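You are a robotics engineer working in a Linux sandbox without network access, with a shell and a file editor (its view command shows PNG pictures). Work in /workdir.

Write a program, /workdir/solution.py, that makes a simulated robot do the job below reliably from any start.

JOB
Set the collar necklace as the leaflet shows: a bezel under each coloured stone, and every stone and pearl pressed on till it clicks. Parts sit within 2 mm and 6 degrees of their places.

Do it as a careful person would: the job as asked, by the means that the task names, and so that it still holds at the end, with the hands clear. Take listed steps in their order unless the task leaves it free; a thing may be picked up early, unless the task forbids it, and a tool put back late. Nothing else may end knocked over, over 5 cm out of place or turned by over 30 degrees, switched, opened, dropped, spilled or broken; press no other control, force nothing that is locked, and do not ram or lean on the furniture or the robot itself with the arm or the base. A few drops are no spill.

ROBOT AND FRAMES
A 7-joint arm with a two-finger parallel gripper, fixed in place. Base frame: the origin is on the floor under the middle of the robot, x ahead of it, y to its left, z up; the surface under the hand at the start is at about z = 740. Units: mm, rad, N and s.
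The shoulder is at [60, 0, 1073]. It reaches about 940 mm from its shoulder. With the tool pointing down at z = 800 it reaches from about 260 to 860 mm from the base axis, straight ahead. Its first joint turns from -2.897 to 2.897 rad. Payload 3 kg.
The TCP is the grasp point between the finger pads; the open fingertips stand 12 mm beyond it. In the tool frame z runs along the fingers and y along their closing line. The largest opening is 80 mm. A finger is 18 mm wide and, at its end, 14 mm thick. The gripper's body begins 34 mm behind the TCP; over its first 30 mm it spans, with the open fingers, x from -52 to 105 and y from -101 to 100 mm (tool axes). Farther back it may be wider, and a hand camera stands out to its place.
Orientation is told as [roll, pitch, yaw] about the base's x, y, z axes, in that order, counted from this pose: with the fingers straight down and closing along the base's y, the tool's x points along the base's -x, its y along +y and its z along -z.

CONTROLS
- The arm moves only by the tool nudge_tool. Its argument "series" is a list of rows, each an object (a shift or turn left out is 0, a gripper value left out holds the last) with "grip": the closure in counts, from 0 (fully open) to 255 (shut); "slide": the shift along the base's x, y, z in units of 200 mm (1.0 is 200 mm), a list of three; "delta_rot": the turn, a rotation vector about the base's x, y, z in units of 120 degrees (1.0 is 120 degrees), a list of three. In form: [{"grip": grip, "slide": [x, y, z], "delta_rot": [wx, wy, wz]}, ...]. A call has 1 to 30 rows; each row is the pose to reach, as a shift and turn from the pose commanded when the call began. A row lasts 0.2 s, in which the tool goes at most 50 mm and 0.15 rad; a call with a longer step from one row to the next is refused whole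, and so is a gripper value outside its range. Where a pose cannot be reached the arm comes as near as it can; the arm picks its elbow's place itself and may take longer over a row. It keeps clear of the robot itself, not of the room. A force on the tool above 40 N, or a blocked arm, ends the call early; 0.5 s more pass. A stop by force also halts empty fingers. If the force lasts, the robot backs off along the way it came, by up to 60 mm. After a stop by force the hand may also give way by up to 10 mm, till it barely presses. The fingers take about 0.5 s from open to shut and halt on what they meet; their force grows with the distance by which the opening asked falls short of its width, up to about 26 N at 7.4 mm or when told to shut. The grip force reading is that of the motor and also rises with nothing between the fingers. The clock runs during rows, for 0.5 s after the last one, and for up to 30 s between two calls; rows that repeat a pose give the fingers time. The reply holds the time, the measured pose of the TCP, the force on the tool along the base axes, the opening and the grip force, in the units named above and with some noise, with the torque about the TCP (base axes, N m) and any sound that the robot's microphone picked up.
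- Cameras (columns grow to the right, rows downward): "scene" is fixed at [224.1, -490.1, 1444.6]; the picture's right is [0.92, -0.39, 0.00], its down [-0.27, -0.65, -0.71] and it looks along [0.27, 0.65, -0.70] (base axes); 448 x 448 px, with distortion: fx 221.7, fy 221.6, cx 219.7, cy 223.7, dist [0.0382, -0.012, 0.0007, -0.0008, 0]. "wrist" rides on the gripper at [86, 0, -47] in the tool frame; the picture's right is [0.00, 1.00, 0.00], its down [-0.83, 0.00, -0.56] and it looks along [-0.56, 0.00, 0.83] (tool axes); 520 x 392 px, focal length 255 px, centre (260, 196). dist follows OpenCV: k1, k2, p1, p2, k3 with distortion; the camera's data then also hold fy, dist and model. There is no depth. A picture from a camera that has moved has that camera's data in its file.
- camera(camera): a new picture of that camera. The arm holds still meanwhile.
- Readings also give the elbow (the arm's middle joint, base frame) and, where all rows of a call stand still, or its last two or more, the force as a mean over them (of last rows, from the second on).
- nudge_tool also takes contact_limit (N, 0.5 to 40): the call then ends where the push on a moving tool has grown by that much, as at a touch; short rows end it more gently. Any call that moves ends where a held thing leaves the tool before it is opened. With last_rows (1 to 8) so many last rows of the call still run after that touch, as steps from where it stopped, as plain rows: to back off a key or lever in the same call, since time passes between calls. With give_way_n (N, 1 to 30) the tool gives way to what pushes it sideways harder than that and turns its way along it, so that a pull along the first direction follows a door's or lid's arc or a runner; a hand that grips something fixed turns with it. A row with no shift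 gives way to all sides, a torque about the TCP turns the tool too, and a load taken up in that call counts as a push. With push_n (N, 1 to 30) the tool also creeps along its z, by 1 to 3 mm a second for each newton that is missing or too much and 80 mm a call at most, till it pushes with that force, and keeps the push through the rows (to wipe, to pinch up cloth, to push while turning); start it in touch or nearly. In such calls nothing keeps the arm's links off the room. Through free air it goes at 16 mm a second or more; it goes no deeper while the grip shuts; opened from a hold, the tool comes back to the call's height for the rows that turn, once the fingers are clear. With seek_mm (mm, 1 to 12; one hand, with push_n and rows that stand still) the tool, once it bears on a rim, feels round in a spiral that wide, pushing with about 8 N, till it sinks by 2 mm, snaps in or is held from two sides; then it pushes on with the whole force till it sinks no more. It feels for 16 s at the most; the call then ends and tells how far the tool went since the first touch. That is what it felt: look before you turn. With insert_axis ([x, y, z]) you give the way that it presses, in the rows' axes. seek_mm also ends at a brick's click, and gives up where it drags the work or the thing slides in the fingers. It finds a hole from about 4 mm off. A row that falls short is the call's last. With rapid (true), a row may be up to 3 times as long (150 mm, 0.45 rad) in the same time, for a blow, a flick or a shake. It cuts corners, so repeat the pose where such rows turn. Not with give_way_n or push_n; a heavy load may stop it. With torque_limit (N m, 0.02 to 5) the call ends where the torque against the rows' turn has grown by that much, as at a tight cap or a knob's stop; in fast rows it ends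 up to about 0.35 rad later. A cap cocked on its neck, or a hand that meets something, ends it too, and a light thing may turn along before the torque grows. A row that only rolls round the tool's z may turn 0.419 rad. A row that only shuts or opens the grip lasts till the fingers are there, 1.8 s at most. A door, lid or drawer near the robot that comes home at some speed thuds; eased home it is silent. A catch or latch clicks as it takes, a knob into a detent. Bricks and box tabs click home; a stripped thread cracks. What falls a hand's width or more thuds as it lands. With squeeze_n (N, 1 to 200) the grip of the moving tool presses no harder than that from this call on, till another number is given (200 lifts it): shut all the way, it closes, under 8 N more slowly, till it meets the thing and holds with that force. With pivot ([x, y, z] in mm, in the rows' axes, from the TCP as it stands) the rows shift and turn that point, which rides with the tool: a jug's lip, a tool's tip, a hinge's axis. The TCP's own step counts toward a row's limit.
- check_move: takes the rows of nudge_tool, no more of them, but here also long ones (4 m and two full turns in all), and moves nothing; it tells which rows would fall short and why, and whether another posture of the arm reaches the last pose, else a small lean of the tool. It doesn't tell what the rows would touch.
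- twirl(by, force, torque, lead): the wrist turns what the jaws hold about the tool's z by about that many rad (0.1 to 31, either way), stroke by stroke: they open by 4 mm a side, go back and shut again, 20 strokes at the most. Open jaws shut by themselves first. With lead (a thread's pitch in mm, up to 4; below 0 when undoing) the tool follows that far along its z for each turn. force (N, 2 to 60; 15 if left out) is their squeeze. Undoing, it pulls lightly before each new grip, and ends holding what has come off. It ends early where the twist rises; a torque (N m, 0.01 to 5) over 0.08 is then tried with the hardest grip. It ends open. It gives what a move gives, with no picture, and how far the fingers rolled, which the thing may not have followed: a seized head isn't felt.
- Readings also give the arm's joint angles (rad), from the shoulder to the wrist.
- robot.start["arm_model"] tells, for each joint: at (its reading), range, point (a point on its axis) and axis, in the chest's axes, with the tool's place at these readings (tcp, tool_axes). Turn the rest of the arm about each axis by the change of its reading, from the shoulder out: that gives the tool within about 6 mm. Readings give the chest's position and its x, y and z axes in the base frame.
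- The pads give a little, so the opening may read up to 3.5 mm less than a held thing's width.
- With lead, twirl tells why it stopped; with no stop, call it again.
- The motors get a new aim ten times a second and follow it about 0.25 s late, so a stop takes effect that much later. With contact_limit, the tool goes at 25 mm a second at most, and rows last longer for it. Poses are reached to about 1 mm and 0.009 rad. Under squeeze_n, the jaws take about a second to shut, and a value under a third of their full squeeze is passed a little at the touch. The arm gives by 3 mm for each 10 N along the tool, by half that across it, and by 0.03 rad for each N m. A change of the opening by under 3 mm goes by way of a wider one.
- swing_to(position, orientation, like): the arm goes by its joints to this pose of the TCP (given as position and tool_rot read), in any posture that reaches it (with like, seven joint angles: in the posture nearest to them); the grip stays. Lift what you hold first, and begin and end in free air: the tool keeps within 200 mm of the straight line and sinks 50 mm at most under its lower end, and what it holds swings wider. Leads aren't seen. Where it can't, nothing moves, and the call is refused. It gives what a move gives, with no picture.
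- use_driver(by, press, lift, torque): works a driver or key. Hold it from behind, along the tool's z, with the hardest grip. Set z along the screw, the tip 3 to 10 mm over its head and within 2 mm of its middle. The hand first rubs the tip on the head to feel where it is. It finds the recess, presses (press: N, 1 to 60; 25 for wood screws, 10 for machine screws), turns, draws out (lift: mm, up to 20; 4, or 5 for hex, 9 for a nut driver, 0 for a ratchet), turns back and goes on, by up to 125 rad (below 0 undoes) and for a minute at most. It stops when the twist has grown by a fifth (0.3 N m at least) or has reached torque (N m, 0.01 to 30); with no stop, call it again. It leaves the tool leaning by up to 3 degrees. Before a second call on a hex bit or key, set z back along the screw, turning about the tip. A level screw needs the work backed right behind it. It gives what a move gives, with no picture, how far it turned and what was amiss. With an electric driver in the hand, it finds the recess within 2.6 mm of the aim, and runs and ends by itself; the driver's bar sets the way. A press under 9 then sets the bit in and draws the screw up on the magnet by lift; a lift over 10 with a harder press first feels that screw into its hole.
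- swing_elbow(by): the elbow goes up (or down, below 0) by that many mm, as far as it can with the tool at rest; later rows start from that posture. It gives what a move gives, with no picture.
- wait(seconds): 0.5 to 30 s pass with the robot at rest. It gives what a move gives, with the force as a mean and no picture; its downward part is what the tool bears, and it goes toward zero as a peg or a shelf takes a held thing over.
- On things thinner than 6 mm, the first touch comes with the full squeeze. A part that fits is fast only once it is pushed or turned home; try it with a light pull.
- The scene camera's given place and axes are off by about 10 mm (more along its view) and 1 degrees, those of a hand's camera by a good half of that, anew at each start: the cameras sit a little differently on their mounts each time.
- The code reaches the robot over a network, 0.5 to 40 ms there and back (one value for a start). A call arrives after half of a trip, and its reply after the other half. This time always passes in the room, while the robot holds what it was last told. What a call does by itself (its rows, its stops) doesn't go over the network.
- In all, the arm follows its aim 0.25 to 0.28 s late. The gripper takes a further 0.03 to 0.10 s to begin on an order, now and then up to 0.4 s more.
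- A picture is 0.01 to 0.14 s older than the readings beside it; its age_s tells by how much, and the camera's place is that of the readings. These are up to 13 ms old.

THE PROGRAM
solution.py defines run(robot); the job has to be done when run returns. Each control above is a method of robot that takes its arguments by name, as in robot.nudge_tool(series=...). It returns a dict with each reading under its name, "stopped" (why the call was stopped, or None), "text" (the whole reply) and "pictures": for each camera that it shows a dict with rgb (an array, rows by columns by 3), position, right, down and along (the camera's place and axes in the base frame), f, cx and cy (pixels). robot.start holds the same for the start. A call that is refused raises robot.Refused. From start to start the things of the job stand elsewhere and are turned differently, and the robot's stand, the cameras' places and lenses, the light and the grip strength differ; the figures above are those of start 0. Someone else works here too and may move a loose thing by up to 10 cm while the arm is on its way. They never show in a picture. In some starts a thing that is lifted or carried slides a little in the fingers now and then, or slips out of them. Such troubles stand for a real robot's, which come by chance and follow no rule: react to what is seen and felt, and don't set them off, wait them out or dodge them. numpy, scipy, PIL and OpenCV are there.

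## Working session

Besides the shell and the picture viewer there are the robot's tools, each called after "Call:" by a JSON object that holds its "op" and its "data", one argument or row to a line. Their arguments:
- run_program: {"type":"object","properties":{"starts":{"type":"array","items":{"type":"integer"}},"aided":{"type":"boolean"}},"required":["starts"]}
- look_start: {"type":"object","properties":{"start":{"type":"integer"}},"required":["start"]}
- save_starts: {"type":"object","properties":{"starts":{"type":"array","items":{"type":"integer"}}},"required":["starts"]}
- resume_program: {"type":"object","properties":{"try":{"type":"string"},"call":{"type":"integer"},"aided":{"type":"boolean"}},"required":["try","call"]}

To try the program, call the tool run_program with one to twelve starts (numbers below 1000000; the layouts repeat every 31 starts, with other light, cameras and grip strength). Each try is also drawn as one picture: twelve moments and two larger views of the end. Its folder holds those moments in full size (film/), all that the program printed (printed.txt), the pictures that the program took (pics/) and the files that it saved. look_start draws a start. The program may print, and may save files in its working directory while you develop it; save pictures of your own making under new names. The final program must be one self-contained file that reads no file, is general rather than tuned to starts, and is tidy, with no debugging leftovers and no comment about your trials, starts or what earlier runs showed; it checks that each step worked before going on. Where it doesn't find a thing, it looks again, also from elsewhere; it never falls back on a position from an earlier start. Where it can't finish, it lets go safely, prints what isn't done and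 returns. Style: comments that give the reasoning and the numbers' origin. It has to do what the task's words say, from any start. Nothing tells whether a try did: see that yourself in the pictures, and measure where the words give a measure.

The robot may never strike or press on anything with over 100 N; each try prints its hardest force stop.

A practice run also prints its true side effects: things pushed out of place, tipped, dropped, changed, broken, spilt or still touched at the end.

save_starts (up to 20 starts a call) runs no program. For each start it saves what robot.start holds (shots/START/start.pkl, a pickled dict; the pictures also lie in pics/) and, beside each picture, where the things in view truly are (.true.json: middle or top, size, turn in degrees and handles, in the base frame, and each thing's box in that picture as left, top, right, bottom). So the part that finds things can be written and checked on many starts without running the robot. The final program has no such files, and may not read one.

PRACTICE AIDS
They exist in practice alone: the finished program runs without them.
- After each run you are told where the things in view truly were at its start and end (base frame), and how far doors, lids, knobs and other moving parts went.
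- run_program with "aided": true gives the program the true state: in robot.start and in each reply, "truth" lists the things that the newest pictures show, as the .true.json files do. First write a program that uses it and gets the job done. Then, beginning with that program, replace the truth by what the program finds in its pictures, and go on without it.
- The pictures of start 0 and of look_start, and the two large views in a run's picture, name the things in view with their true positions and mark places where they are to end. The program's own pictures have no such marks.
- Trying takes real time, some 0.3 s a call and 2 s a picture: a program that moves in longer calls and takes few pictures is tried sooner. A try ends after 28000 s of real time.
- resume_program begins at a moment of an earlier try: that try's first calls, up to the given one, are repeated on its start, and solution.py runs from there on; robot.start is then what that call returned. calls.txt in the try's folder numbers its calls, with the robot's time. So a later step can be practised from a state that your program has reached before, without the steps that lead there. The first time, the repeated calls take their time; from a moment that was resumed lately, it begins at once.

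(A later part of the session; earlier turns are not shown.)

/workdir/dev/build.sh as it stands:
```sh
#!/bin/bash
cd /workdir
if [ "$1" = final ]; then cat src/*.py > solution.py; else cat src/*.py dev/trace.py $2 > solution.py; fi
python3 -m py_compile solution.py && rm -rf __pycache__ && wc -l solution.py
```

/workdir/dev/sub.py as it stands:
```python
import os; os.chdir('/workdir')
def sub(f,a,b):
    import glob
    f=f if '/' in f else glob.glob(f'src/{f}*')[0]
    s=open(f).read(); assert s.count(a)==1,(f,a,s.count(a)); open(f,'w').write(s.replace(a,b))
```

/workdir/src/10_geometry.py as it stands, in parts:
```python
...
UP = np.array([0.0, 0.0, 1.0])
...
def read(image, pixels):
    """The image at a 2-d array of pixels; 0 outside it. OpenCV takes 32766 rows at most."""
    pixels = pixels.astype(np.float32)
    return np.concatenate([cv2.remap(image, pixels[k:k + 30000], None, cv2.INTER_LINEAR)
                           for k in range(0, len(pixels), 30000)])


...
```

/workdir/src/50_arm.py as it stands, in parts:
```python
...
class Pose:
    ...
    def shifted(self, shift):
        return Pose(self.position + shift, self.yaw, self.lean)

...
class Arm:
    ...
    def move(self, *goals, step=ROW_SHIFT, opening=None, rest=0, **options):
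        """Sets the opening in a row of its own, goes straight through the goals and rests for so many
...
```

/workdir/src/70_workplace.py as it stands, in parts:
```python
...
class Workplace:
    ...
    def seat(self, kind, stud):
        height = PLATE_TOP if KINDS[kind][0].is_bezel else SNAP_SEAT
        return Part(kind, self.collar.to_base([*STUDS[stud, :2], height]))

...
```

```bash
cd /workdir; cat src/7*.py
```

```text
# ---------------------------------------------------------------------------------------------
# Keeping track of the workplace
# ---------------------------------------------------------------------------------------------

# The leaflet's steps in their order, as (kind, stud). Studs 0 to 6 are the outer row, 7 to 10 the inner.
STEPS = [(kind, stud) for kind, studs in (
    ("large gold bezel", [3]), ("gold bezel", [1, 5]), ("silver bezel", [0, 2, 4, 6]),
    ("red stone", [3]), ("teal stone", [2, 4]), ("orange stone", [1, 5]), ("purple stone", [0, 6]),
    ("pearl", [7, 8, 9, 10])) for stud in studs]
# A stone or pearl that has clicked stands 3 mm over the plate.
SNAP_SEAT = PLATE_TOP + 3
# An outline scores 0.2 or more where its part is, and under 0 where it is not.
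SHOWS = 0.12
# At this height the fingertips pass over the leaflet, the tallest thing on the bench.
SAFE_Z = BENCH_Z + 300
# Views of the studs as (turn, distance, slant, lean). Turning and leaning the hand between them
# tells an error of the camera's mount from a shift of the collar.
STUD_VIEWS = [(0, 230, 15, -20), (-60, 200, 15, -20), (-60, 190, 42, 10),
              (0, 175, 35, 0), (60, 190, 42, 10), (60, 200, 15, -20)]
# From 240 mm above these places (u, v) nearly all of the bench is seen twice.
SURVEY = [(-160, 220), (-160, 400), (-20, 400), (-20, 220), (80, 0),
          (-20, -220), (-20, -400), (-160, -400), (-160, -220)]


class Trouble(Exception):
    """A step went otherwise than planned. near are the places where a part may now lie unseen."""

    def __init__(self, message, *near):
        super().__init__(message)
        self.near = near


class NoGrasp(Trouble):
    def __init__(self, part):
        super().__init__("the fingers can't take it where it lies")
        self.part = part


class CollarMoved(Trouble):
    def __init__(self):
        super().__init__("the collar is not where it was")


class Workplace:
    """Where everything is, with the looking that keeps it up to date and the moves that keep clear of it."""

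    def __init__(self, arm):
        self.arm = arm
        self.collar = self.bench = self.hold = None
        self.loose, self.done = [], []
        self.surveys = 0

    def seat(self, kind, stud):
        height = PLATE_TOP if KINDS[kind][0].is_bezel else SNAP_SEAT
        return Part(kind, self.collar.to_base([*STUDS[stud, :2], height]))

    def of_kind(self, kind):
        return [part for part in self.loose if part.kind == kind]

    def wanted(self, kind):
        return sum(step[0] == kind and step not in self.done for step in STEPS)

    def is_likely(self, part):
        """False for a faint find where enough clearer ones of its kind are known."""
        clearer = sum(other.score > part.score for other in self.of_kind(part.kind))
        return part.score > 0.5 or clearer < self.wanted(part.kind)

    def ground(self):
        """The map of all that a loose part may rest on."""
        return self.bench.with_parts(self.seat(*step) for step in self.done)

    def others(self, part):
        return [other for other in self.loose if other is not part and self.is_likely(other)]

    def room(self, without=None):
        """The map of all that the hand must keep clear of."""
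        return self.ground().with_parts(self.others(without))

    def landmarks(self, studs):
        """What shows uppermost on each of these studs, for fit_collar."""
        marks = []
        for stud in studs:
            parts = [self.seat(*step) for step in self.done if step[1] == stud][-1:]
            marks += [(part.shape, self.collar.to_local(part.centre)) for part in parts]
            bare = [FLANGE, POST] if not parts else [POST] if parts[0].shape.is_bezel else []
            marks += [(shape, [*STUDS[stud, :2], height + shape.height / 2]) for shape, height in bare]
        return marks

    def move(self, *goals, **options):
        start, arrived = self.arm.position, self.arm.move(*goals, **options)
        # The opening reads up to 3.5 mm less than what is held.
        if self.hold and self.arm.opening < self.hold.width - 5:
            self.hold = None
            # The loss is told only when the fingers have shut, up to 200 mm farther on.
            back = start - self.arm.position
            earlier = [self.arm.position + 170 * unit(back)] if np.linalg.norm(back) > 90 else []
            raise Trouble("the part slipped out of the fingers", self.arm.position, *earlier)
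        return arrived

    def travel(self, *goals, **options):
        """A move through free air, where any stop is trouble."""
        if not self.move(*goals, **options):
            raise Trouble(self.arm.reading["stopped"])

    def go(self, pose, room, opening=None, rest=0):
        """False if there is no clear way or the arm falls short."""
        reach = max(self.hold.past_tips, 0) if self.hold else 0
        route = plan_route(self.arm, room, pose, opening or self.arm.opening, reach)
        if route is not None:
            self.travel(*route, opening=opening, rest=rest)
        return route is not None and np.linalg.norm(self.arm.position - pose.position) < 12

    def look_from(self, *goals):
        """A picture may be 0.14 s older than the pose that comes with it, so the arm first comes to rest."""
        self.travel(*goals, opening=80, rest=2)
        return self.arm.look()

    def see(self, target, distance, slant, yaws=None, half=0):
        """A list with a view of the target, taken toward one of the yaws if they are given; or an empty one."""
        room = self.room()
        wish = ([self.collar.yaw], 0.1) if yaws is None else (yaws, 1.0)
        for pose in viewpoints(self.arm, room, target, half, distance, slant * DEG, *wish):
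            if self.go(pose, room, 80, rest=2):
                return [self.arm.look()]
        return []

    def overlook(self, guess):
        """A view of that guess at the collar, by a way that needs no map."""
        middle = guess.to_base([-60, 0, PLATE_TOP])
        pose = camera_pose(middle, 390, 20 * DEG, self.arm.bearing(middle), -15 * DEG)
        # Between 330 and 520 mm from the base the hand is clear of the robot and of the shelf on the wall.
        out = np.hypot(*pose.position[:2])
        position = np.r_[pose.position[:2] * np.clip(out, 330, 520) / out, max(pose.position[2], SAFE_Z)]
        return self.look_from(self.arm.aim.at_height(max(self.arm.aim.position[2], SAFE_Z)),
                              Pose(position, pose.yaw, pose.lean))

    def stud_view(self, turn, distance, slant, lean):
        return self.look_from(camera_pose(self.collar.to_base([-70, 0, STUD_MIDDLE]), distance, slant * DEG,
                                          self.collar.yaw + turn * DEG, lean * DEG))

    def find_collar(self):
        """Goes over the likeliest guess, and then the next, till the studs show; returns that view."""
        guesses = [match_collar(View(picture)) for picture in self.arm.robot.start["pictures"].values()]
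        guesses += [(0.3, Frame(*(560 * heading(bearing))[:2], BENCH_Z, bearing)) for bearing in (-0.8, 0, 0.8)]
        for _ in range(10):
            guesses.sort(key=lambda guess: guess[0])
            score, guess = guesses.pop()
            view = self.overlook(guess)
            closer, guess = match_collar(view)
            if guess:
                # A shadow across the collar turns the guess, so the search spans two studs to either side.
                gold, self.collar = match_studs(view, guess, 45)
                # The studs score about 0.2, anything else under 0.05.
                if gold > 0.08:
                    return view
            guesses.append((min(closer, score - 0.2), guess or guesses[-1][1]))
        raise Trouble("the collar was not found")

    def calibrate(self):
        """Finds the collar and the camera's mount from the bare studs; returns the views taken."""
        arm = self.arm
        arm.mount = np.zeros(6)
        view = self.find_collar()
        sightings = [(view, find_studs(view, self.collar, 4))]
        for place in STUD_VIEWS:
            arm.mount, self.collar, _ = adjust(sightings, self.collar, arm.mount)
            view = self.stud_view(*place)
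            sightings.append((view, find_studs(view, match_studs(view, self.collar, 6)[1], 4)))
        arm.mount, self.collar, _ = adjust(sightings, self.collar, arm.mount)
        sightings = [(view, find_studs(view, self.collar, 3)) for view, _ in sightings[1:]]
        arm.mount, self.collar, error = adjust(sightings, self.collar, arm.mount)
        # The outer row alone would fit just as well when turned by one stud.
        seen = [stud for _, found in sightings for stud in found]
        if error > 1 or len(seen) < 30 or len(set(seen)) < len(STUDS) - 1:
            raise Trouble("the views of the studs don't agree")
        return [view for view, _ in sightings]

    def find_collar_again(self):
        """Follows a collar that may have been moved, with whatever is on it by now; returns the views taken."""
        view, marks = self.overlook(self.collar), self.landmarks(range(len(STUDS)))
        guesses = [self.collar] + [Frame(*guess.origin[:2], self.collar.origin[2], guess.yaw)
                                   for guess in match_collar(view)[1:] if guess]
        _, self.collar = max((fit_collar(view, guess, marks, 14, 1, np.arange(-7, 8) * DEG) for guess in guesses),
                             key=lambda fit: fit[0])
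        views = [self.stud_view(*STUD_VIEWS[k]) for k in (0, 3)]
        for view in views:
            _, self.collar = fit_collar(view, self.collar, marks, 3, 0.2, np.arange(-6, 7) * DEG / 4)
        return views

    def survey(self, views):
        """Finds the leaflet, the boards and the loose parts. views are of the collar, from its front.
        A later survey looks from other sides, and on the block too."""
        collar, turn = self.collar, (0, 30, -30)[self.surveys % 3] * DEG
        views = views + [self.look_from(Pose(collar.to_base([-40, 0, 250]), collar.yaw, 12 * DEG))]
        leaflet, _ = find_leaflet(views, collar)
        self.bench = fixed_things(collar, [], leaflet)
        sides = {-1: [], 0: [], 1: []}
        for u, v in SURVEY:
            sides[np.sign(v)] += self.see(collar.to_base([u, v, 0]), 240, 0, [collar.yaw + turn])
        self.bench = fixed_things(collar, [find_board(sides[k], collar, k)[0] for k in (-1, 1) if sides[k]], leaflet)
        self.loose = []
        whole_bench = collar.to_base(grid(np.arange(-192, 200, 32), np.arange(-592, 593, 32), [0]))
        self.scan(sum(sides.values(), views), whole_bench, on_block=self.surveys > 0)
        self.surveys += 1

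    def on_block(self, part):
        return part.foot[2] - self.collar.origin[2] > BOARD_TOP + 8

    def is_loose(self, part, view):
        """False for a find that is only a part already set: at its place, or in line with it from the camera.
        A stone or pearl can lie on a set bezel, and so can another bezel that shows clearly beside its middle."""
        for seat in (self.seat(*step) for step in self.done):
            apart = min(np.linalg.norm(np.cross(seat.centre - part.centre, line))
                        for line in (UP, unit(part.centre - view.eye)))
            can_overlap = seat.shape.is_bezel and (not part.shape.is_bezel or part.score > 0.5 and apart > 5)
            if apart < seat.shape.radius + 3 and not can_overlap:
                return False
        return True

    def scan(self, views, middles, on_block=False):
        """Brings what is known of the tiles round these middles up to date with the views."""
        ground = self.ground()

        def views_on(part):
            return views_of(views, ground, part.centre, 12) if on_block or not self.on_block(part) else []

        def is_stale(old):
            """Found anew, or in view and no longer showing."""
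            near = [view for view in views_on(old) if not old.is_edge_on(view.eye)]
            return any(new.covers(old.centre) for new in found) or near and max(map(old.shows_in, near)) < SHOWS

        tiles = tiles_at(ground, middles, (PLATE_TOP + BEZEL.height if on_block else BOARD_TOP) + 3)
        found = [part for part in find_parts(views, ground, tiles)
                 if any(self.is_loose(part, view) for view in views_on(part)[:1])]
        for part in found:
            # Glare can make gold look like silver, but nothing makes silver look like gold.
            if part.kind == "silver bezel" and any(gold.covers(part.centre) for gold in self.of_kind("gold bezel")):
                part.kind = "gold bezel"
        self.loose = distinct(found + [part for part in self.loose if not is_stale(part)])

    def inspect(self, point, distance, slant, half, on_block, yaws=None):
        """Looks at the square round the point afresh; returns the views."""
        views = self.see(point, distance, slant, yaws, half)
        self.scan(views, point + square(half, 32) @ self.collar.axes.T, on_block)
        return views
```

```bash
cd /workdir; cat src/8*.py; cat dev/trace.py; ls runs
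```

```text
# ---------------------------------------------------------------------------------------------
# The job
# ---------------------------------------------------------------------------------------------

# From this far over a part the open fingers clear the block, and the camera sees the part past them.
HOVER = 48.0
# Standing up a part that lies on its head takes up to five of a step's tries.
TRIES = 16


class Job(Workplace):
    def __init__(self, arm):
        super().__init__(arm)
        self.failures, self.doubted = [], set()

    def failed_yaws(self, part):
        """The hand's yaw at each failed try at that place; nan where it didn't come to a grasp."""
        return [yaw for centre, yaw in self.failures if part.covers(centre)]

    def search(self, kind):
        """For a kind that is missing: a slanting look at the finds of which there are too many, since one
        may have been misjudged, and then a look at the whole bench."""
        surplus = [part for part in self.loose if len(self.of_kind(part.kind)) > self.wanted(part.kind)]
        for part in sorted(surplus, key=lambda part: part.score)[:5]:
            self.inspect(part.centre, 150, 35, 32, self.on_block(part))
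            if self.of_kind(kind):
                return
        self.survey(self.find_collar_again())

    def choose(self, kind):
        """A sure and near part of that kind. But first whatever has fallen on the block, as it may be in the way."""
        parts = [part for part in self.others(None)
                 if self.on_block(part) and part.score > 0.3 and len(self.failed_yaws(part)) < 6]
        if not parts and not self.of_kind(kind):
            self.search(kind)
        parts = parts or self.of_kind(kind)
        if not parts:
            raise Trouble("none was found")
        return min(parts, key=lambda part: np.linalg.norm(part.centre - self.arm.position) / 1000
                   - 3 * min(part.score, 0.5) + len(self.failed_yaws(part)))

    def locate(self, chosen):
        """(part, close views of it), if it is still where it was seen."""
        slant, yaws = 12, None
        if chosen.shape.is_bezel and abs(chosen.axis[2]) < 0.75:
            # It leans steeply on something, and is best seen from the side that it faces.
            slant, yaws = 40, [np.arctan2(-chosen.axis[1], -chosen.axis[0]) + np.pi * (chosen.axis[2] < 0)]
        views = self.inspect(chosen.centre, 150, slant, 48, self.on_block(chosen), yaws)
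        for part in self.of_kind(chosen.kind):
            if views and np.linalg.norm(part.centre - chosen.centre) < 20:
                return part, views
        self.failures.append((chosen.centre, np.nan))
        raise Trouble(f"the {chosen.kind} is not where it was seen", chosen.centre)

    def study(self, part, views):
        """The part as fitted to the views. The last of them must still show it."""
        self.loose.remove(part)
        ground = self.ground()
        views = [view for view in views if views_of([view], ground, part.centre, 8)]
        views = ([view for view in views if not part.is_edge_on(view.eye)] or views)[-3:]
        seen = identify(views, part.centre, 4, ground) if views else None
        if not seen or seen.shows_in(views[-1]) < SHOWS or not self.is_loose(seen, views[-1]):
            self.failures.append((part.centre, np.nan))
            raise Trouble("it is no longer there", part.centre)
        self.loose.append(seen)
        if seen.kind != part.kind:
            raise Trouble(f"from close by it is a {seen.kind}")
        return seen

    def plan_for(self, part):
        """(pose, opening, width) of a grasp. In a tight place the search is finer."""
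        arm, room, failed = self.arm, self.room(part), self.failed_yaws(part)
        plan = (plan_grasp(arm, room, part, failed)
                or plan_grasp(arm, room, part, failed, step=4, gaps=((2.2, 0), (1.5, 10))))
        if not plan:
            self.failures.append((part.centre, np.nan))
            raise NoGrasp(part)
        return plan

    def hover(self, part):
        """A list with the view from over the planned grasp, or from elsewhere if the block hides the part."""
        if self.go(self.plan_for(part)[0].shifted(HOVER * UP), self.room(part), 80, rest=2):
            views = views_of([self.arm.look()], self.ground(), part.centre, 8)
            if views:
                return views
        return self.see(part.centre, 140, 40)

    def pick(self, part, views):
        arm = self.arm
        views = views + self.hover(part)
        part = self.study(part, views)
        if part.tilt > 50 * DEG and not part.shape.is_bezel:
            # Only a look along its axis tells the socket's end from the dome's.
            along = np.arctan2(part.axis[1], part.axis[0])
            part = self.study(part, views + self.see(part.centre, 130, 55, [along, along + np.pi]))
        pose, opening, width = self.plan_for(part)
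        over = pose.shifted((part.shape.height + 4) * UP)
        self.failures.append((part.centre, pose.yaw))
        if not self.go(over, self.room(), opening):
            raise Trouble("the arm doesn't get there")
        arm.trim(over.position, (0.6, 0.6, 2))
        if self.move(pose, step=4, contact_limit=4):
            arm.trim(pose.position, (1.5, 1.5, 0.9))
        # A touch at the very end is only the ground, which the fingertips were to pass by 1 mm.
        if arm.reading["stopped"] and arm.position[2] > pose.position[2] + 1.5:
            raise Trouble("the fingers met something on the way down", part.centre)
        self.move(opening=0, rest=1)
        self.loose.remove(part)
        if not width - 4 < arm.opening < width + 2:
            shut = arm.opening
            self.move(opening=opening)
            raise Trouble(f"the fingers shut to {shut:.0f} mm, not {width:.0f}", part.centre)
        self.failures.pop()
        # The pads bring the part to the middle between them.
        offset = (part.centre - arm.position) @ arm.axes * [1, 0, 1]
        self.hold = Hold(part.kind, offset, part.axis @ arm.axes, width)

    def let_go(self):
        opening, self.hold = self.hold.width + RELEASE_GAP * 2, None
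        self.move(opening=opening)
        self.travel(self.arm.aim.shifted(HOVER * UP), rest=2)

    def set_down(self, away=0.0):
        """Stands the held part on a free spot, to be taken up again later or with a better grip."""
        kind, room = self.hold.kind, self.room()
        plan = plan_set_down(self.arm, room, self.hold, away)
        if not plan or not self.go(plan[0].shifted(12 * UP), room):
            raise Trouble("there is no way to set it down")
        pose, foot = plan
        self.move(pose, step=3, contact_limit=3)
        self.loose.append(Part(kind, foot, score=1.0))
        self.let_go()

    def make_room(self, part):
        """Takes away the loose neighbour that is in the fingers' way, or else draws the part out of its corner."""
        arm, others = self.arm, self.others(part)
        if others and plan_grasp(arm, self.ground(), part, [], step=4):
            neighbour = min(others, key=lambda other: np.linalg.norm(other.centre - part.centre))
            self.pick(neighbour, self.see(neighbour.centre, 150, 12))
            self.set_down(away=150)
            return
        plan = plan_drag(arm, self.room(part), part, self.failed_yaws(part))
        if not plan or not self.go(plan[0].shifted(10 * UP), self.room(), opening=0):
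            raise Trouble("the hand can't get at it")
        pose, shift = plan
        self.failures.append((part.centre, pose.yaw))
        arm.trim(pose.position + 10 * UP, (0.6, 0.6, 2))
        self.move(pose.shifted(-4 * UP), step=2.5, contact_limit=3)
        # Aimed 1.5 mm too deep, the arm bears on the part with about 5 N, and sinks no farther if it escapes.
        bearing = arm.aim.shifted(-1.5 * UP)
        self.move(bearing, bearing.shifted(shift), step=4, contact_limit=12)
        self.travel(arm.aim.shifted(HOVER * UP))
        self.inspect(part.centre + shift, 200, 12, 80, on_block=True)

    def check_over(self, stud):
        """One picture from over the stud tells just where the collar is, and that the bezel is still on.
        The hand's shadow may be all that is wrong, so a doubt that a good look has settled is not raised again."""
        view = self.arm.look()
        near = np.flatnonzero(np.linalg.norm(STUDS - STUDS[stud], axis=1) < 70)
        score, collar = fit_collar(view, self.collar, self.landmarks(near), 4, 0.2, [0])
        if score >= SHOWS:
            self.collar = collar
        elif stud not in self.doubted:
            self.doubted.add(stud)
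            raise CollarMoved()
        for step in [step for step in self.done if step[1] == stud and step not in self.doubted]:
            if self.seat(*step).shows_in(view, 1.5) < SHOWS:
                self.doubted.add(step)
                self.done.remove(step)
                raise Trouble("the bezel doesn't show on its stud", self.arm.position)

    def press(self, seat):
        """Lowers the held part on to its stud; True if a bezel is down on the plate or another part has clicked."""
        arm, clicks = self.arm, self.arm.clicks
        home = Pose(self.hold.position_for(seat.foot, arm.axes), arm.aim.yaw, arm.aim.lean)

        def is_home():
            # On top of the post a bezel would be 8.5 mm high. On the flange it is 2, and settles when let go.
            # A click from 10 mm up would be that of another part, lying under this one.
            height = arm.position[2] - home.position[2]
            return height < 5.5 if seat.shape.is_bezel else arm.clicks > clicks and height < 10

        over = home.shifted((self.collar.origin[2] + STUD_TOP + 2.5 - seat.foot[2]) * UP)
        if not self.move(over, step=5, contact_limit=4):
            # The part has slid down in the fingers, and meets the stud early.
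            over = over.at_height(arm.position[2] + 3)
        arm.trim(over.position, (0.35, 0.35, 1.5))
        # The snap takes about 3 N. The arm gives by 3 mm for 10 N, so it is aimed that much too deep.
        self.move(home.shifted(0.4 * (arm.aim.position - over.position) - 3 * UP), step=2.5, contact_limit=9)
        if not is_home():
            self.move(rest=3, push_n=10, seek_mm=3, insert_axis=[0, 0, -1])
        return is_home()

    def lies_flat(self, seat, views):
        seen = refined(seat, views, (0.6, 3), (0.25, 1.5))
        return seen.score > 0.2 and np.linalg.norm(seen.centre - seat.centre) < 2 and seen.tilt < 8 * DEG

    def set_on(self, stud):
        step, room = (self.hold.kind, stud), self.room()
        place = self.seat(*step).foot
        plan = plan_release(self.arm, room, self.hold, place, [self.hold.upright_lean], 1.0)
        if not plan:
            raise Trouble("this grip leaves no room at the stud", place)
        for _ in range(2):
            # From here the camera sees the stud under the part.
            if not self.go(plan[1].shifted(28 * UP), room, rest=2):
                raise Trouble("the arm doesn't get to the stud")
            self.check_over(stud)
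            if self.press(self.seat(*step)):
                break
        else:
            raise Trouble("it doesn't go on", place)
        seat = self.seat(*step)
        self.done.append(step)
        self.let_go()
        # A click is proof enough. A bezel is only laid on, so it is looked at, twice if in doubt.
        if seat.shape.is_bezel:
            views = [self.arm.look()]
            if not self.lies_flat(seat, views) and not self.lies_flat(seat, views + self.see(seat.centre, 150, 12)):
                self.done.remove(step)
                raise Trouble("it doesn't lie flat on the plate", seat.centre)

    def attempt(self, kind, stud):
        try:
            self.pick(*self.locate(self.choose(kind)))
        except NoGrasp as trouble:
            print(f"{kind} for stud {stud}: {trouble}")
            self.make_room(trouble.part)
            return
        if self.hold.kind == kind and self.hold.is_true:
            self.set_on(stud)
            self.failures = []
        else:
            self.set_down()

    def recover(self, trouble, afresh=False):
        """Gets the hand clear and empty, and looks for what may have moved, or at everything afresh."""
        self.move(self.arm.aim.at_height(max(self.arm.position[2], self.collar.origin[2] + 75)))
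        if self.hold:
            self.set_down()
        if afresh or isinstance(trouble, CollarMoved):
            self.survey(self.find_collar_again())
            return
        for place in trouble.near:
            # Someone may have moved a part by 100 mm, and what falls may roll as far.
            self.inspect(np.r_[place[:2], self.collar.origin[2]], 250, 12, 112, on_block=True)

    def next_step(self, tries):
        """The first step still to do. A stone waits for its bezel, which couldn't go on after it."""
        for k, step in enumerate(STEPS):
            under = [other for other in STEPS[:k] if other[1] == step[1]]
            if step not in self.done and tries[step] < TRIES and all(other in self.done for other in under):
                return step

    def get_ready(self):
        for _ in range(3):
            try:
                views = self.calibrate()
                self.survey([views[0], views[3]])
                return
            except Trouble as trouble:
                print(f"Looking again: {trouble}")
        raise Trouble("the workplace could not be made out")

    def work(self):
        self.get_ready()
        tries, trouble = dict.fromkeys(STEPS, 0), None
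        while step := self.next_step(tries):
            tries[step] += 1
            try:
                if trouble:
                    self.recover(trouble, afresh=tries[step] % 5 == 0)
                trouble = None
                self.attempt(*step)
            except (Trouble, self.arm.robot.Refused) as error:
                print(f"{step[0]} for stud {step[1]}: {error}")
                trouble = error if isinstance(error, Trouble) else Trouble("refused")
        if trouble:
            self.recover(trouble)

    def finish(self):
        """Says what isn't done, leaves the hand empty and clear, and checks the work in a last look."""
        for kind, stud in (step for step in STEPS if step not in self.done):
            print(f"Not done: {kind} on stud {stud}.")
        print(f"{len(self.done)} of {len(STEPS)} parts are set.")
        if self.hold:
            self.move(self.arm.aim.at_height(self.collar.origin[2]), step=4, contact_limit=3)
            self.let_go()
        views = self.find_collar_again() if self.done else []
        self.move(self.arm.aim.at_height(max(self.arm.position[2], SAFE_Z)))
        uppermost = {stud: self.seat(kind, stud) for kind, stud in self.done}
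        for stud, seat in uppermost.items():
            if max(seat.shows_in(view) for view in views) - seat.colour_error(views) < SHOWS:
                print(f"The last look doesn't confirm the {seat.kind} on stud {stud}.")


def run(robot):
    job = Job(Arm(robot))
    for phase in (job.work, job.finish):
        # Whatever ends the work, the hand must still be left empty and clear.
        try:
            phase()
        except Exception as error:
            print(f"Can't go on: {error!r}")


# ---- development tracing ----
import pickle, time, traceback, functools
_L=open('log.txt','w',buffering=1); _S=dict(job=None,n=0,views=[],truth=[],all={})
np.set_printoptions(suppress=True,linewidth=200,legacy='1.25')
def _t(): return _S['job'].arm.reading.get('t',0) if _S['job'] else 0
def _log(*a): print(f"[{_S['n']:4d} {_t():6.1f}]",*a,file=_L)
def _loc(p):
    J=_S['job']; return (J.collar.to_local(p) if J.collar else np.array(p)).round(1).tolist()
def _isp(t): return 'snap' in t['name'] or 'bezel' in t['name']
def _near(p):
    T=[t for t in _S['truth'] if _isp(t)]
    if not T: return ''
    t=min(T,key=lambda t:np.linalg.norm(np.array(t['centre'])-p)); d=np.array(t['centre'])-p
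    return f"TRUE {t['name']} d={d.round(1).tolist()} tilt={t['tilt']} z={t['foot_top_z']}"
def _p(p): return f"{p.kind} {_loc(p.centre)} tilt {p.tilt/DEG:.0f} sc {p.score:.2f} {_near(p.centre)}"
def _pose(P): return f"{_loc(P.position)} yaw {(P.yaw-_S['job'].collar.yaw)/DEG:.0f} lean {P.lean/DEG:.0f}"
def _h(h): return f"off {h.offset.round(1).tolist()} axis {h.axis.round(2).tolist()} true={h.is_true}"
_drop=lambda *a:None
class _Robot:
    def __init__(s,r): s._r=r; s.start=r.start; s.Refused=r.Refused
    def __getattr__(s,k):
        def f(**kw):
            r=_drop(s._r,k,kw) or getattr(s._r,k)(**kw); _S['n']+=1
            if r.get('truth') is not None: _S['truth']=r['truth']
            o={a:b for a,b in kw.items() if a!='series'}
            if k=='nudge_tool' and (r['stopped'] or o or r.get('heard')):
                _log('   call',o,'pos',_loc(r['position']),'F',r['wrist_force'],'w',r['grip_width'],r['grasp_force'],'heard',r.get('heard'),'|',str(r['stopped'])[:150].replace('the force on the tool changed by as much as was asked; the commanded pose now lies on the row\'s line, as far along as the tool got','CONTACT'))
            if k=='camera': _S['pic']=r['pictures']['wrist']
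            return r
        return f
def _wrap(owner,name,before=None,after=None):
    g=globals(); f=g[name] if owner is None else getattr(owner,name)
    def w(*a,**k):
        if before: before(*a,**k)
        t0=time.process_time(); r=f(*a,**k); _S['dt']=time.process_time()-t0
        if after: after(r,*a,**k)
        return r
    if owner is None: g[name]=w
    else: setattr(owner,name,w)
def _look(v,arm):
    J=_S['job']; v.n=_S['n']; p=dict(_S['pic']); p['rgb']=cv2.imencode('.png',v.rgb)[1]
    _S['views'].append(dict(n=_S['n'],pic=p,hand=v.hand,truth=_S['truth'],mount=arm.mount.copy(),by=[f.name for f in traceback.extract_stack() if f.name not in('w','_look')][-4:],
        collar=J.collar and np.r_[J.collar.origin,J.collar.yaw],done=list(J.done),hold=J.hold and (J.hold.kind,J.hold.offset,J.hold.axis,J.hold.width)))
_wrap(Arm,'look',after=_look)
def _called(r,arm,poses,o):
    _S.setdefault('calls',[]).append(dict(n=_S['n'],t=_t(),aim=arm.aim.position,yaw=arm.aim.yaw,lean=arm.aim.lean,pos=arm.position,axes=arm.axes,rows=np.array([p.position for p in poses]),o=o,stopped=arm.reading['stopped'],q=arm.reading['joint angles'],by=[f.name for f in traceback.extract_stack() if f.name not in('w','_called','move','travel')][-2:]))
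    e=np.linalg.norm(arm.position-arm.aim.position)
    if e>6 and not o: _log('   OFF AIM',round(e,1),_loc(arm.position),arm.reading['joint angles'])
_wrap(Arm,'call',after=_called)
_wrap(Job,'__init__',after=lambda r,s,a:_S.update(job=s))
_wrap(Job,'calibrate',after=lambda r,s:_log('calibrated',s.arm.mount[:3].round(1),s.collar.origin.round(2),round(s.collar.yaw/DEG,2)))
_wrap(None,'find_leaflet',after=lambda r,*a:_log('leaflet',_loc(r[0].origin),round(r[1],2)))
_wrap(None,'find_board',after=lambda r,*a:_log('board',_loc(r[0].origin),round(r[1],2)))
_wrap(None,'fixed_things',after=lambda r,c,b,l:_S.update(frames=[np.r_[f.origin,f.yaw] for f in b+[l]]))
def _surveyed(r,s,v):
    _log('survey',len(s.loose),'cpu',round(_S['dt']))
    keep=_S['truth']; _S['truth']=list({tuple(t['centre']):t for v in _S['views'][-12:] for t in v['truth']}.values())
    for p in sorted(s.loose,key=lambda p:p.kind): _log('    ',_p(p))
    _S['truth']=keep
_wrap(Job,'survey',after=_surveyed)
_wrap(Job,'attempt',before=lambda s,k,n:_log('==',k,n))
_wrap(Job,'inspect',after=lambda r,s,p,d,sl,h,*b,**k:_log('  inspect',_loc(p),d,len(r),'cpu',round(_S['dt'],1),[(q.kind,round(q.score,2),round(q.tilt/DEG)) for q in s.loose if np.abs(q.centre-p).max()<h+16]))
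_wrap(Job,'study',after=lambda r,s,p,v:_log('  study',_p(r),len(v)))
_wrap(None,'plan_grasp',after=lambda r,*a,**k:_log('  grasp',k and 'FINE' or '',r and (_pose(r[0]),round(r[1]-r[2],1))))
_wrap(Job,'pick',after=lambda r,s,*a:_log('  holds',s.arm.opening,_h(s.hold)))
def _over(J,stud):
    _log('  over',_near(J.arm.position+J.arm.axes@J.hold.offset))
_wrap(Job,'check_over',before=_over)
_wrap(None,'fit_collar',after=lambda r,v,c,*a:_log('  collar',round(r[0],2),c.to_local(r[1].origin).round(1)[:2],round((r[1].yaw-c.yaw)/DEG,2)))
_wrap(None,'plan_drag',after=lambda r,*a:_log('  drag',round(_S['dt'],1),r and (_pose(r[0]),(r[1]@_S['job'].collar.axes).round())))
_wrap(None,'plan_set_down',after=lambda r,*a:_log('  set down',r and _pose(r[0])))
def _pressed(r,s,seat):
    home=s.hold.position_for(seat.foot,s.arm.axes); _log('  pressed',r,'off',(s.arm.position-home).round(1).tolist(),_pose(s.arm.aim),_near(seat.centre))
_wrap(Job,'press',after=_pressed)
def _isset(r,s,seat,views):
    q=refined(seat,views,(0.6,3),(0.25,1.5)); _log('  flat',r,(q.centre-seat.centre).round(1).tolist(),_p(q))
_wrap(Job,'lies_flat',after=_isset)
_print=print
def print(*a,**k):
    _print(*a,**k)
    if 'file' not in k: _log('!!',*a)
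_run=run
def run(robot):
    t0=time.time()
    try: _run(_Robot(robot))
    except Exception: _log(traceback.format_exc()); _print(traceback.format_exc()[-600:])
    pickle.dump(dict(views=_S['views'],frames=_S.get('frames'),calls=_S.get('calls')),open('views.pkl','wb')); _print('wall',round(time.time()-t0),'sim',_t())
002_start1
003_start0
004_start0
005_start0
006_start0
007_start0
007_start1
008_start3
008_start6
009_start0
009_start1
009_start12
009_start14
009_start15
009_start2
009_start4
009_start5
009_start6
009_start7
009_start8
009_start9
010_start0
010_start12
010_start7
011_start0
011_start1
011_start12
011_start14
011_start15
011_start2
011_start3
011_start4
011_start5
011_start6
011_start8
011_start9
012_start1
012_start12
012_start14
012_start3
012_start8
012_start9
013_start12
013_start14
013_start3
013_start5
013_start7
013_start8
014_start5
015_start33
015_start36
015_start38
015_start45
016_start33
016_start36
016_start45
017_start32
017_start39
017_start43
018_start32
018_start62
018_start63
018_start64
018_start65
018_start66
018_start68
018_start71
018_start72
018_start73
018_start75
018_start77
```

```bash
cd /workdir; grep -n -B8 -A6 "40 N\|above 40\|too high\|force on the tool" runs/018_start72/log.txt | cut -c1-260 | head -60; echo; grep -h "contact_limit': 9" runs/018_*/log.txt | sed 's/.*pos//' | cut -c1-140 | head -60
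```

```text
77-[  90  140.8]   grasp  ('[39.0, 257.8, 20.3] yaw 0 lean 1', 8.0)
78-[  92  143.1]    call {'contact_limit': 4} pos [38.4, 258.0, 31.3] F [-1.0, -0.2, 0.6] w 35.2 0.2 heard None | None
79-[  93  143.8]    call {'contact_limit': 4} pos [38.8, 258.0, 20.1] F [0.1, 0.4, 0.6] w 35.2 0.0 heard None | None
80-[  94  146.1]   holds 26.4 off [-0.3, -0.0, 10.3] axis [0.0, -0.01, -1.0] true=True
81-[  95  149.0]   over TRUE bezel d=[-1.0, 0.4, -0.1] tilt=1 z=[795.0, 803.0]
82-[  96  149.0]   collar 0.46 [ 0.8 -0.3] 0.0
83-[  97  149.0]    call {'contact_limit': 4} pos [-47.0, -101.0, 51.8] F [0.2, -0.3, -0.6] w 26.4 40.2 heard None | None
84-[  98  150.4]    call {'contact_limit': 4} pos [-48.2, -100.3, 50.5] F [-1.0, 0.1, -0.5] w 26.4 40.2 heard None | None
85:[  99  151.1]    call {'contact_limit': 9} pos [-48.3, -101.0, 40.1] F [-0.5, -0.3, -0.2] w 26.4 40.3 heard None | stopped in row 6: the force on the tool passed its limit at 40 N (the readings are from after the stop); the commanded pose is now the measure
86-[  99  153.0]   pressed True off [0.3, -0.3, 0.2] [-48.3, -101.0, 40.1] yaw -50 lean 0 TRUE bezel d=[-1.2, -0.1, 0.6] tilt=0 z=[766.0, 774.0]
87-[ 102  155.4]   flat True [0.0, -0.2, 0.7] silver bezel [-48.3, -101.0, 30.2] tilt 3 sc 0.93 TRUE bezel d=[-0.2, -0.8, -0.1] tilt=0 z=[766.0, 774.0]
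88-[ 102  155.4] == silver bezel 2
89-[ 104  158.4]   inspect [-68.0, -227.9, 10.4] 150 1 cpu 0.7 [('silver bezel', 1.29, 2), ('purple stone', 0.65, 0)]
90-[ 104  158.4]   grasp  ('[-67.7, -227.9, 20.5] yaw 0 lean 2', 8.0)
91-[ 106  160.9]   study silver bezel [-67.4, -228.0, 9.7] tilt 1 sc 1.19 TRUE bezel d=[-0.4, -1.4, 0.3] tilt=0 z=[746.0, 753.0] 2

 [-112.0, -0.7, 39.7] F [0.2, -0.5, 0.3] w 32.7 37.2 heard None | stopped in row 6: CONTACT
 [-82.1, -75.4, 39.9] F [0.2, 0.2, 0.4] w 26.3 37.2 heard None | stopped in row 6: CONTACT
 [-82.4, 75.9, 40.4] F [-0.5, -0.7, 0.8] w 26.2 37.8 heard None | stopped in row 6: CONTACT
 [-47.3, -101.4, 41.7] F [0.3, 0.1, 1.4] w 25.8 37.1 heard None | stopped in row 6: CONTACT
 [-103.9, -41.6, 40.5] F [0.2, 0.5, 0.7] w 26.6 37.4 heard None | stopped in row 6: CONTACT
 [-104.3, 41.1, 40.3] F [-0.1, 0.4, 0.2] w 26.0 36.7 heard None | stopped in row 6: CONTACT
 [-48.5, 100.5, 40.5] F [-0.9, 0.8, 7.9] w 26.3 36.8 heard None | None
 [-112.1, 0.2, 52.7] F [-0.3, 0.9, 2.6] w 24.3 37.0 heard None | stopped in row 4: CONTACT
 [-104.3, -40.9, 49.1] F [0.0, -1.5, -1.9] w 17.8 37.6 heard snap | stopped in row 5: CONTACT
 [-104.8, 40.6, 48.6] F [0.6, 0.1, -0.4] w 17.8 36.6 heard snap | stopped in row 5: CONTACT
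 [-80.8, -76.0, 52.9] F [-0.2, 0.3, 1.5] w 18.0 37.1 heard None | stopped in row 4: CONTACT
 [-85.3, 74.8, 49.2] F [-4.8, -0.4, 0.5] w 18.6 36.9 heard snap | stopped in row 5: CONTACT
 [-49.4, -100.9, 48.9] F [-0.5, -1.0, -0.6] w 17.9 37.3 heard snap | stopped in row 5: CONTACT
 [-48.1, 100.9, 48.5] F [-0.7, 0.9, -0.8] w 18.5 37.0 heard snap | stopped in row 5: CONTACT
 [-47.0, -64.1, 44.7] F [0.1, -0.8, 1.1] w 14.0 37.1 heard snap | stopped in row 5: CONTACT
 [-79.1, -23.5, 45.4] F [-0.3, 0.2, 0.9] w 13.7 36.8 heard None | stopped in row 5: CONTACT
 [-76.4, 23.0, 43.7] F [0.6, 1.2, -0.2] w 13.9 36.5 heard snap | stopped in row 5: CONTACT
 [-47.7, 65.5, 44.0] F [-0.5, 0.8, 0.8] w 13.8 37.2 heard snap | stopped in row 5: CONTACT
 [-112.3, -0.0, 40.1] F [-0.3, 0.8, 0.7] w 31.7 43.9 heard None | stopped in row 6: CONTACT
 [-81.7, -76.4, 40.5] F [-0.5, 0.2, 0.8] w 25.7 44.7 heard None | stopped in row 6: CONTACT
 [-81.8, 76.0, 40.1] F [0.3, -0.3, 0.4] w 26.4 43.4 heard None | stopped in row 6: CONTACT
 [-47.5, -101.3, 42.5] F [-0.1, -0.8, 0.7] w 26.7 44.0 heard None | stopped in row 6: CONTACT
 [-104.5, -40.6, 40.7] F [0.1, -0.5, -0.3] w 26.8 43.8 heard None | stopped in row 6: CONTACT
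 [-103.8, 40.7, 40.0] F [0.0, -0.6, -0.4] w 25.8 44.0 heard None | stopped in row 6: CONTACT
 [-48.1, 101.4, 40.6] F [0.1, -0.7, 0.3] w 26.8 44.0 heard None | stopped in row 6: CONTACT
 [-111.6, -0.4, 49.2] F [-1.2, 2.5, -0.3] w 23.8 43.9 heard None | stopped in row 5: CONTACT
 [-102.6, -40.9, 53.0] F [-0.3, -0.6, 1.0] w 17.6 44.2 heard None | stopped in row 5: CONTACT
 [-105.1, 40.5, 49.3] F [-2.4, -0.7, 5.8] w 17.8 44.1 heard snap | None
 [-82.0, -75.4, 52.7] F [-0.1, 0.2, 1.3] w 17.6 43.8 heard None | stopped in row 4: CONTACT
 [-81.8, 76.2, 49.1] F [-1.6, -1.4, 7.2] w 18.0 43.8 heard snap | None
 [-47.0, -101.1, 52.0] F [-0.2, -0.6, 2.2] w 18.6 44.2 heard None | stopped in row 5: CONTACT
 [-47.5, 101.1, 53.8] F [-0.3, 0.1, 1.8] w 17.8 43.9 heard None | stopped in row 5: CONTACT
 [-47.0, -64.2, 43.9] F [-0.3, -1.5, 0.3] w 13.4 43.9 heard snap | stopped in row 5: CONTACT
 [-76.2, -23.4, 44.3] F [-0.3, -1.0, 0.6] w 13.6 43.8 heard snap | stopped in row 5: CONTACT
 [-75.6, 23.9, 47.9] F [-0.7, -1.3, 2.0] w 13.4 44.0 heard None | stopped in row 5: CONTACT
 [-47.5, 64.7, 44.0] F [-0.3, -4.1, 5.9] w 13.7 44.4 heard snap | None
 [-111.3, -0.1, 40.5] F [0.2, 0.0, 0.7] w 32.8 21.2 heard None | stopped in row 6: CONTACT
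 [-81.9, -76.1, 41.5] F [-1.1, -0.7, -0.2] w 26.1 20.8 heard None | stopped in row 6: CONTACT
 [-80.9, 76.2, 40.0] F [0.6, 0.0, 0.6] w 26.8 20.9 heard None | stopped in row 6: CONTACT
 [-48.8, -100.3, 39.7] F [-0.3, -0.6, 1.0] w 26.8 21.1 heard None | stopped in row 6: CONTACT
 [-104.5, -40.1, 40.0] F [-0.1, 0.1, -0.6] w 26.0 21.1 heard None | stopped in row 6: CONTACT
 [-103.7, 40.8, 43.0] F [0.0, 0.2, 0.1] w 26.4 20.9 heard None | stopped in row 6: CONTACT
 [-46.8, 102.3, 41.8] F [-1.4, 0.5, 1.9] w 26.4 21.3 heard None | stopped in row 6: CONTACT
 [-110.8, -0.5, 52.0] F [-0.7, 0.7, 1.0] w 24.9 20.5 heard None | stopped in row 4: CONTACT
 [-103.7, -40.8, 52.0] F [0.2, 0.2, 1.4] w 18.2 21.0 heard None | stopped in row 5: CONTACT
 [-104.1, 41.3, 48.5] F [-0.6, -0.1, 1.2] w 18.5 21.1 heard snap | stopped in row 5: CONTACT
 [-81.7, -76.1, 52.5] F [-0.2, -0.2, 0.4] w 18.7 21.0 heard None | stopped in row 4: CONTACT
 [-84.7, 75.4, 52.5] F [-1.1, 0.4, 2.0] w 18.2 21.1 heard None | stopped in row 4: CONTACT
 [-47.3, -100.5, 52.1] F [-0.6, -0.2, 0.0] w 18.5 21.1 heard None | stopped in row 5: CONTACT
 [-47.8, 100.9, 48.8] F [1.2, 0.5, 0.4] w 19.0 21.5 heard snap | stopped in row 5: CONTACT
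 [-48.8, -66.5, 46.2] F [-0.2, 0.4, 0.2] w 14.1 20.8 heard None | stopped in row 5: CONTACT
 [-76.4, -23.5, 45.0] F [-0.7, -0.4, 1.0] w 13.7 20.8 heard None | stopped in row 5: CONTACT
 [-76.4, 23.0, 47.3] F [0.0, -0.3, -0.2] w 14.0 20.9 heard None | stopped in row 5: CONTACT
 [-47.2, 64.4, 45.1] F [-0.1, -0.9, -0.3] w 14.1 21.3 heard None | stopped in row 5: CONTACT
 [-111.7, 0.3, 40.1] F [0.3, 0.9, 0.7] w 31.7 40.6 heard None | stopped in row 6: CONTACT
 [-80.7, -76.1, 42.3] F [0.1, -1.0, 0.1] w 26.4 41.2 heard None | stopped in row 5: CONTACT
 [-80.0, 75.0, 42.3] F [0.1, -1.2, 0.6] w 25.9 41.2 heard None | stopped in row 6: CONTACT
 [-48.4, -100.4, 41.8] F [-1.0, -0.5, 2.1] w 25.8 40.3 heard None | stopped in row 6: CONTACT
 [-104.1, -41.5, 40.2] F [-0.5, 0.1, 0.7] w 26.1 40.9 heard None | stopped in row 6: CONTACT
 [-104.2, 40.8, 40.4] F [-0.3, -4.5, 7.3] w 26.3 40.7 heard None | None
```

```bash
cd /workdir; ls runs/018_start72; cat runs/018_start72/printed.txt; sed -n 1,60p runs/018_start72/calls.txt | cut -c1-200
```

```text
calls.txt
film.png
log.txt
printed.txt
solution.py
views.pkl
18 of 18 parts are set.
wall 1062 sim 529.2
1 5.8 s nudge_tool
2 5.8 s camera
3 9.3 s nudge_tool
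4 9.3 s camera
5 12.1 s nudge_tool
6 12.1 s camera
7 14.2 s nudge_tool
8 14.2 s camera
9 16.9 s nudge_tool
10 17.0 s camera
11 19.8 s nudge_tool
12 19.8 s camera
13 21.9 s nudge_tool
14 21.9 s camera
15 25.5 s nudge_tool
16 25.5 s camera
17 29.9 s nudge_tool
18 29.9 s camera
19 32.0 s nudge_tool
20 32.0 s camera
21 33.8 s nudge_tool
22 33.9 s camera
23 35.9 s nudge_tool
24 35.9 s camera
25 38.2 s nudge_tool
26 38.2 s camera
27 40.6 s nudge_tool
28 40.6 s camera
29 42.6 s nudge_tool
30 42.6 s camera
31 44.3 s nudge_tool
32 44.4 s camera
33 46.3 s nudge_tool
34 46.3 s camera
35 76.6 s nudge_tool
36 76.6 s camera
37 79.5 s nudge_tool
38 79.5 s camera
39 81.5 s nudge_tool
40 82.3 s nudge_tool
41 83.4 s nudge_tool
42 84.5 s nudge_tool
43 87.8 s nudge_tool
44 87.8 s camera
45 89.2 s nudge_tool
46 90.0 s nudge_tool
47 90.7 s nudge_tool
48 91.4 s nudge_tool
49 93.3 s nudge_tool
50 94.3 s nudge_tool
51 95.4 s nudge_tool
52 95.5 s camera
53 98.0 s nudge_tool
54 98.0 s camera
55 100.8 s nudge_tool
56 100.8 s camera
57 103.2 s nudge_tool
58 104.0 s nudge_tool
59 105.1 s nudge_tool
60 106.3 s nudge_tool
```

```bash
cd /workdir; cp -r src /tmp/src_018; python3 - <<'E'
exec(open('/workdir/dev/sub.py').read())
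sub('80', '''        # The snap takes about 3 N. The arm gives by 3 mm for 10 N, so it is aimed that much too deep.
        self.move(home.shifted(0.4 * (arm.aim.position - over.position) - 3 * UP), step=2.5, contact_limit=9)
''', '''        # The snap takes about 3 N. The arm gives by 3 mm for 10 N, so it is aimed that much too deep.
        # A bezel needs no force, and meets the hard plate at half the speed.
        deeper, step = (1, 1.25) if seat.shape.is_bezel else (3, 2.5)
        self.move(home.shifted(0.4 * (arm.aim.position - over.position) - deeper * UP), step=step, contact_limit=9)
''')
E
dev/build.sh; awk 'length>119' src/*.py
```

```text
1807 solution.py
```

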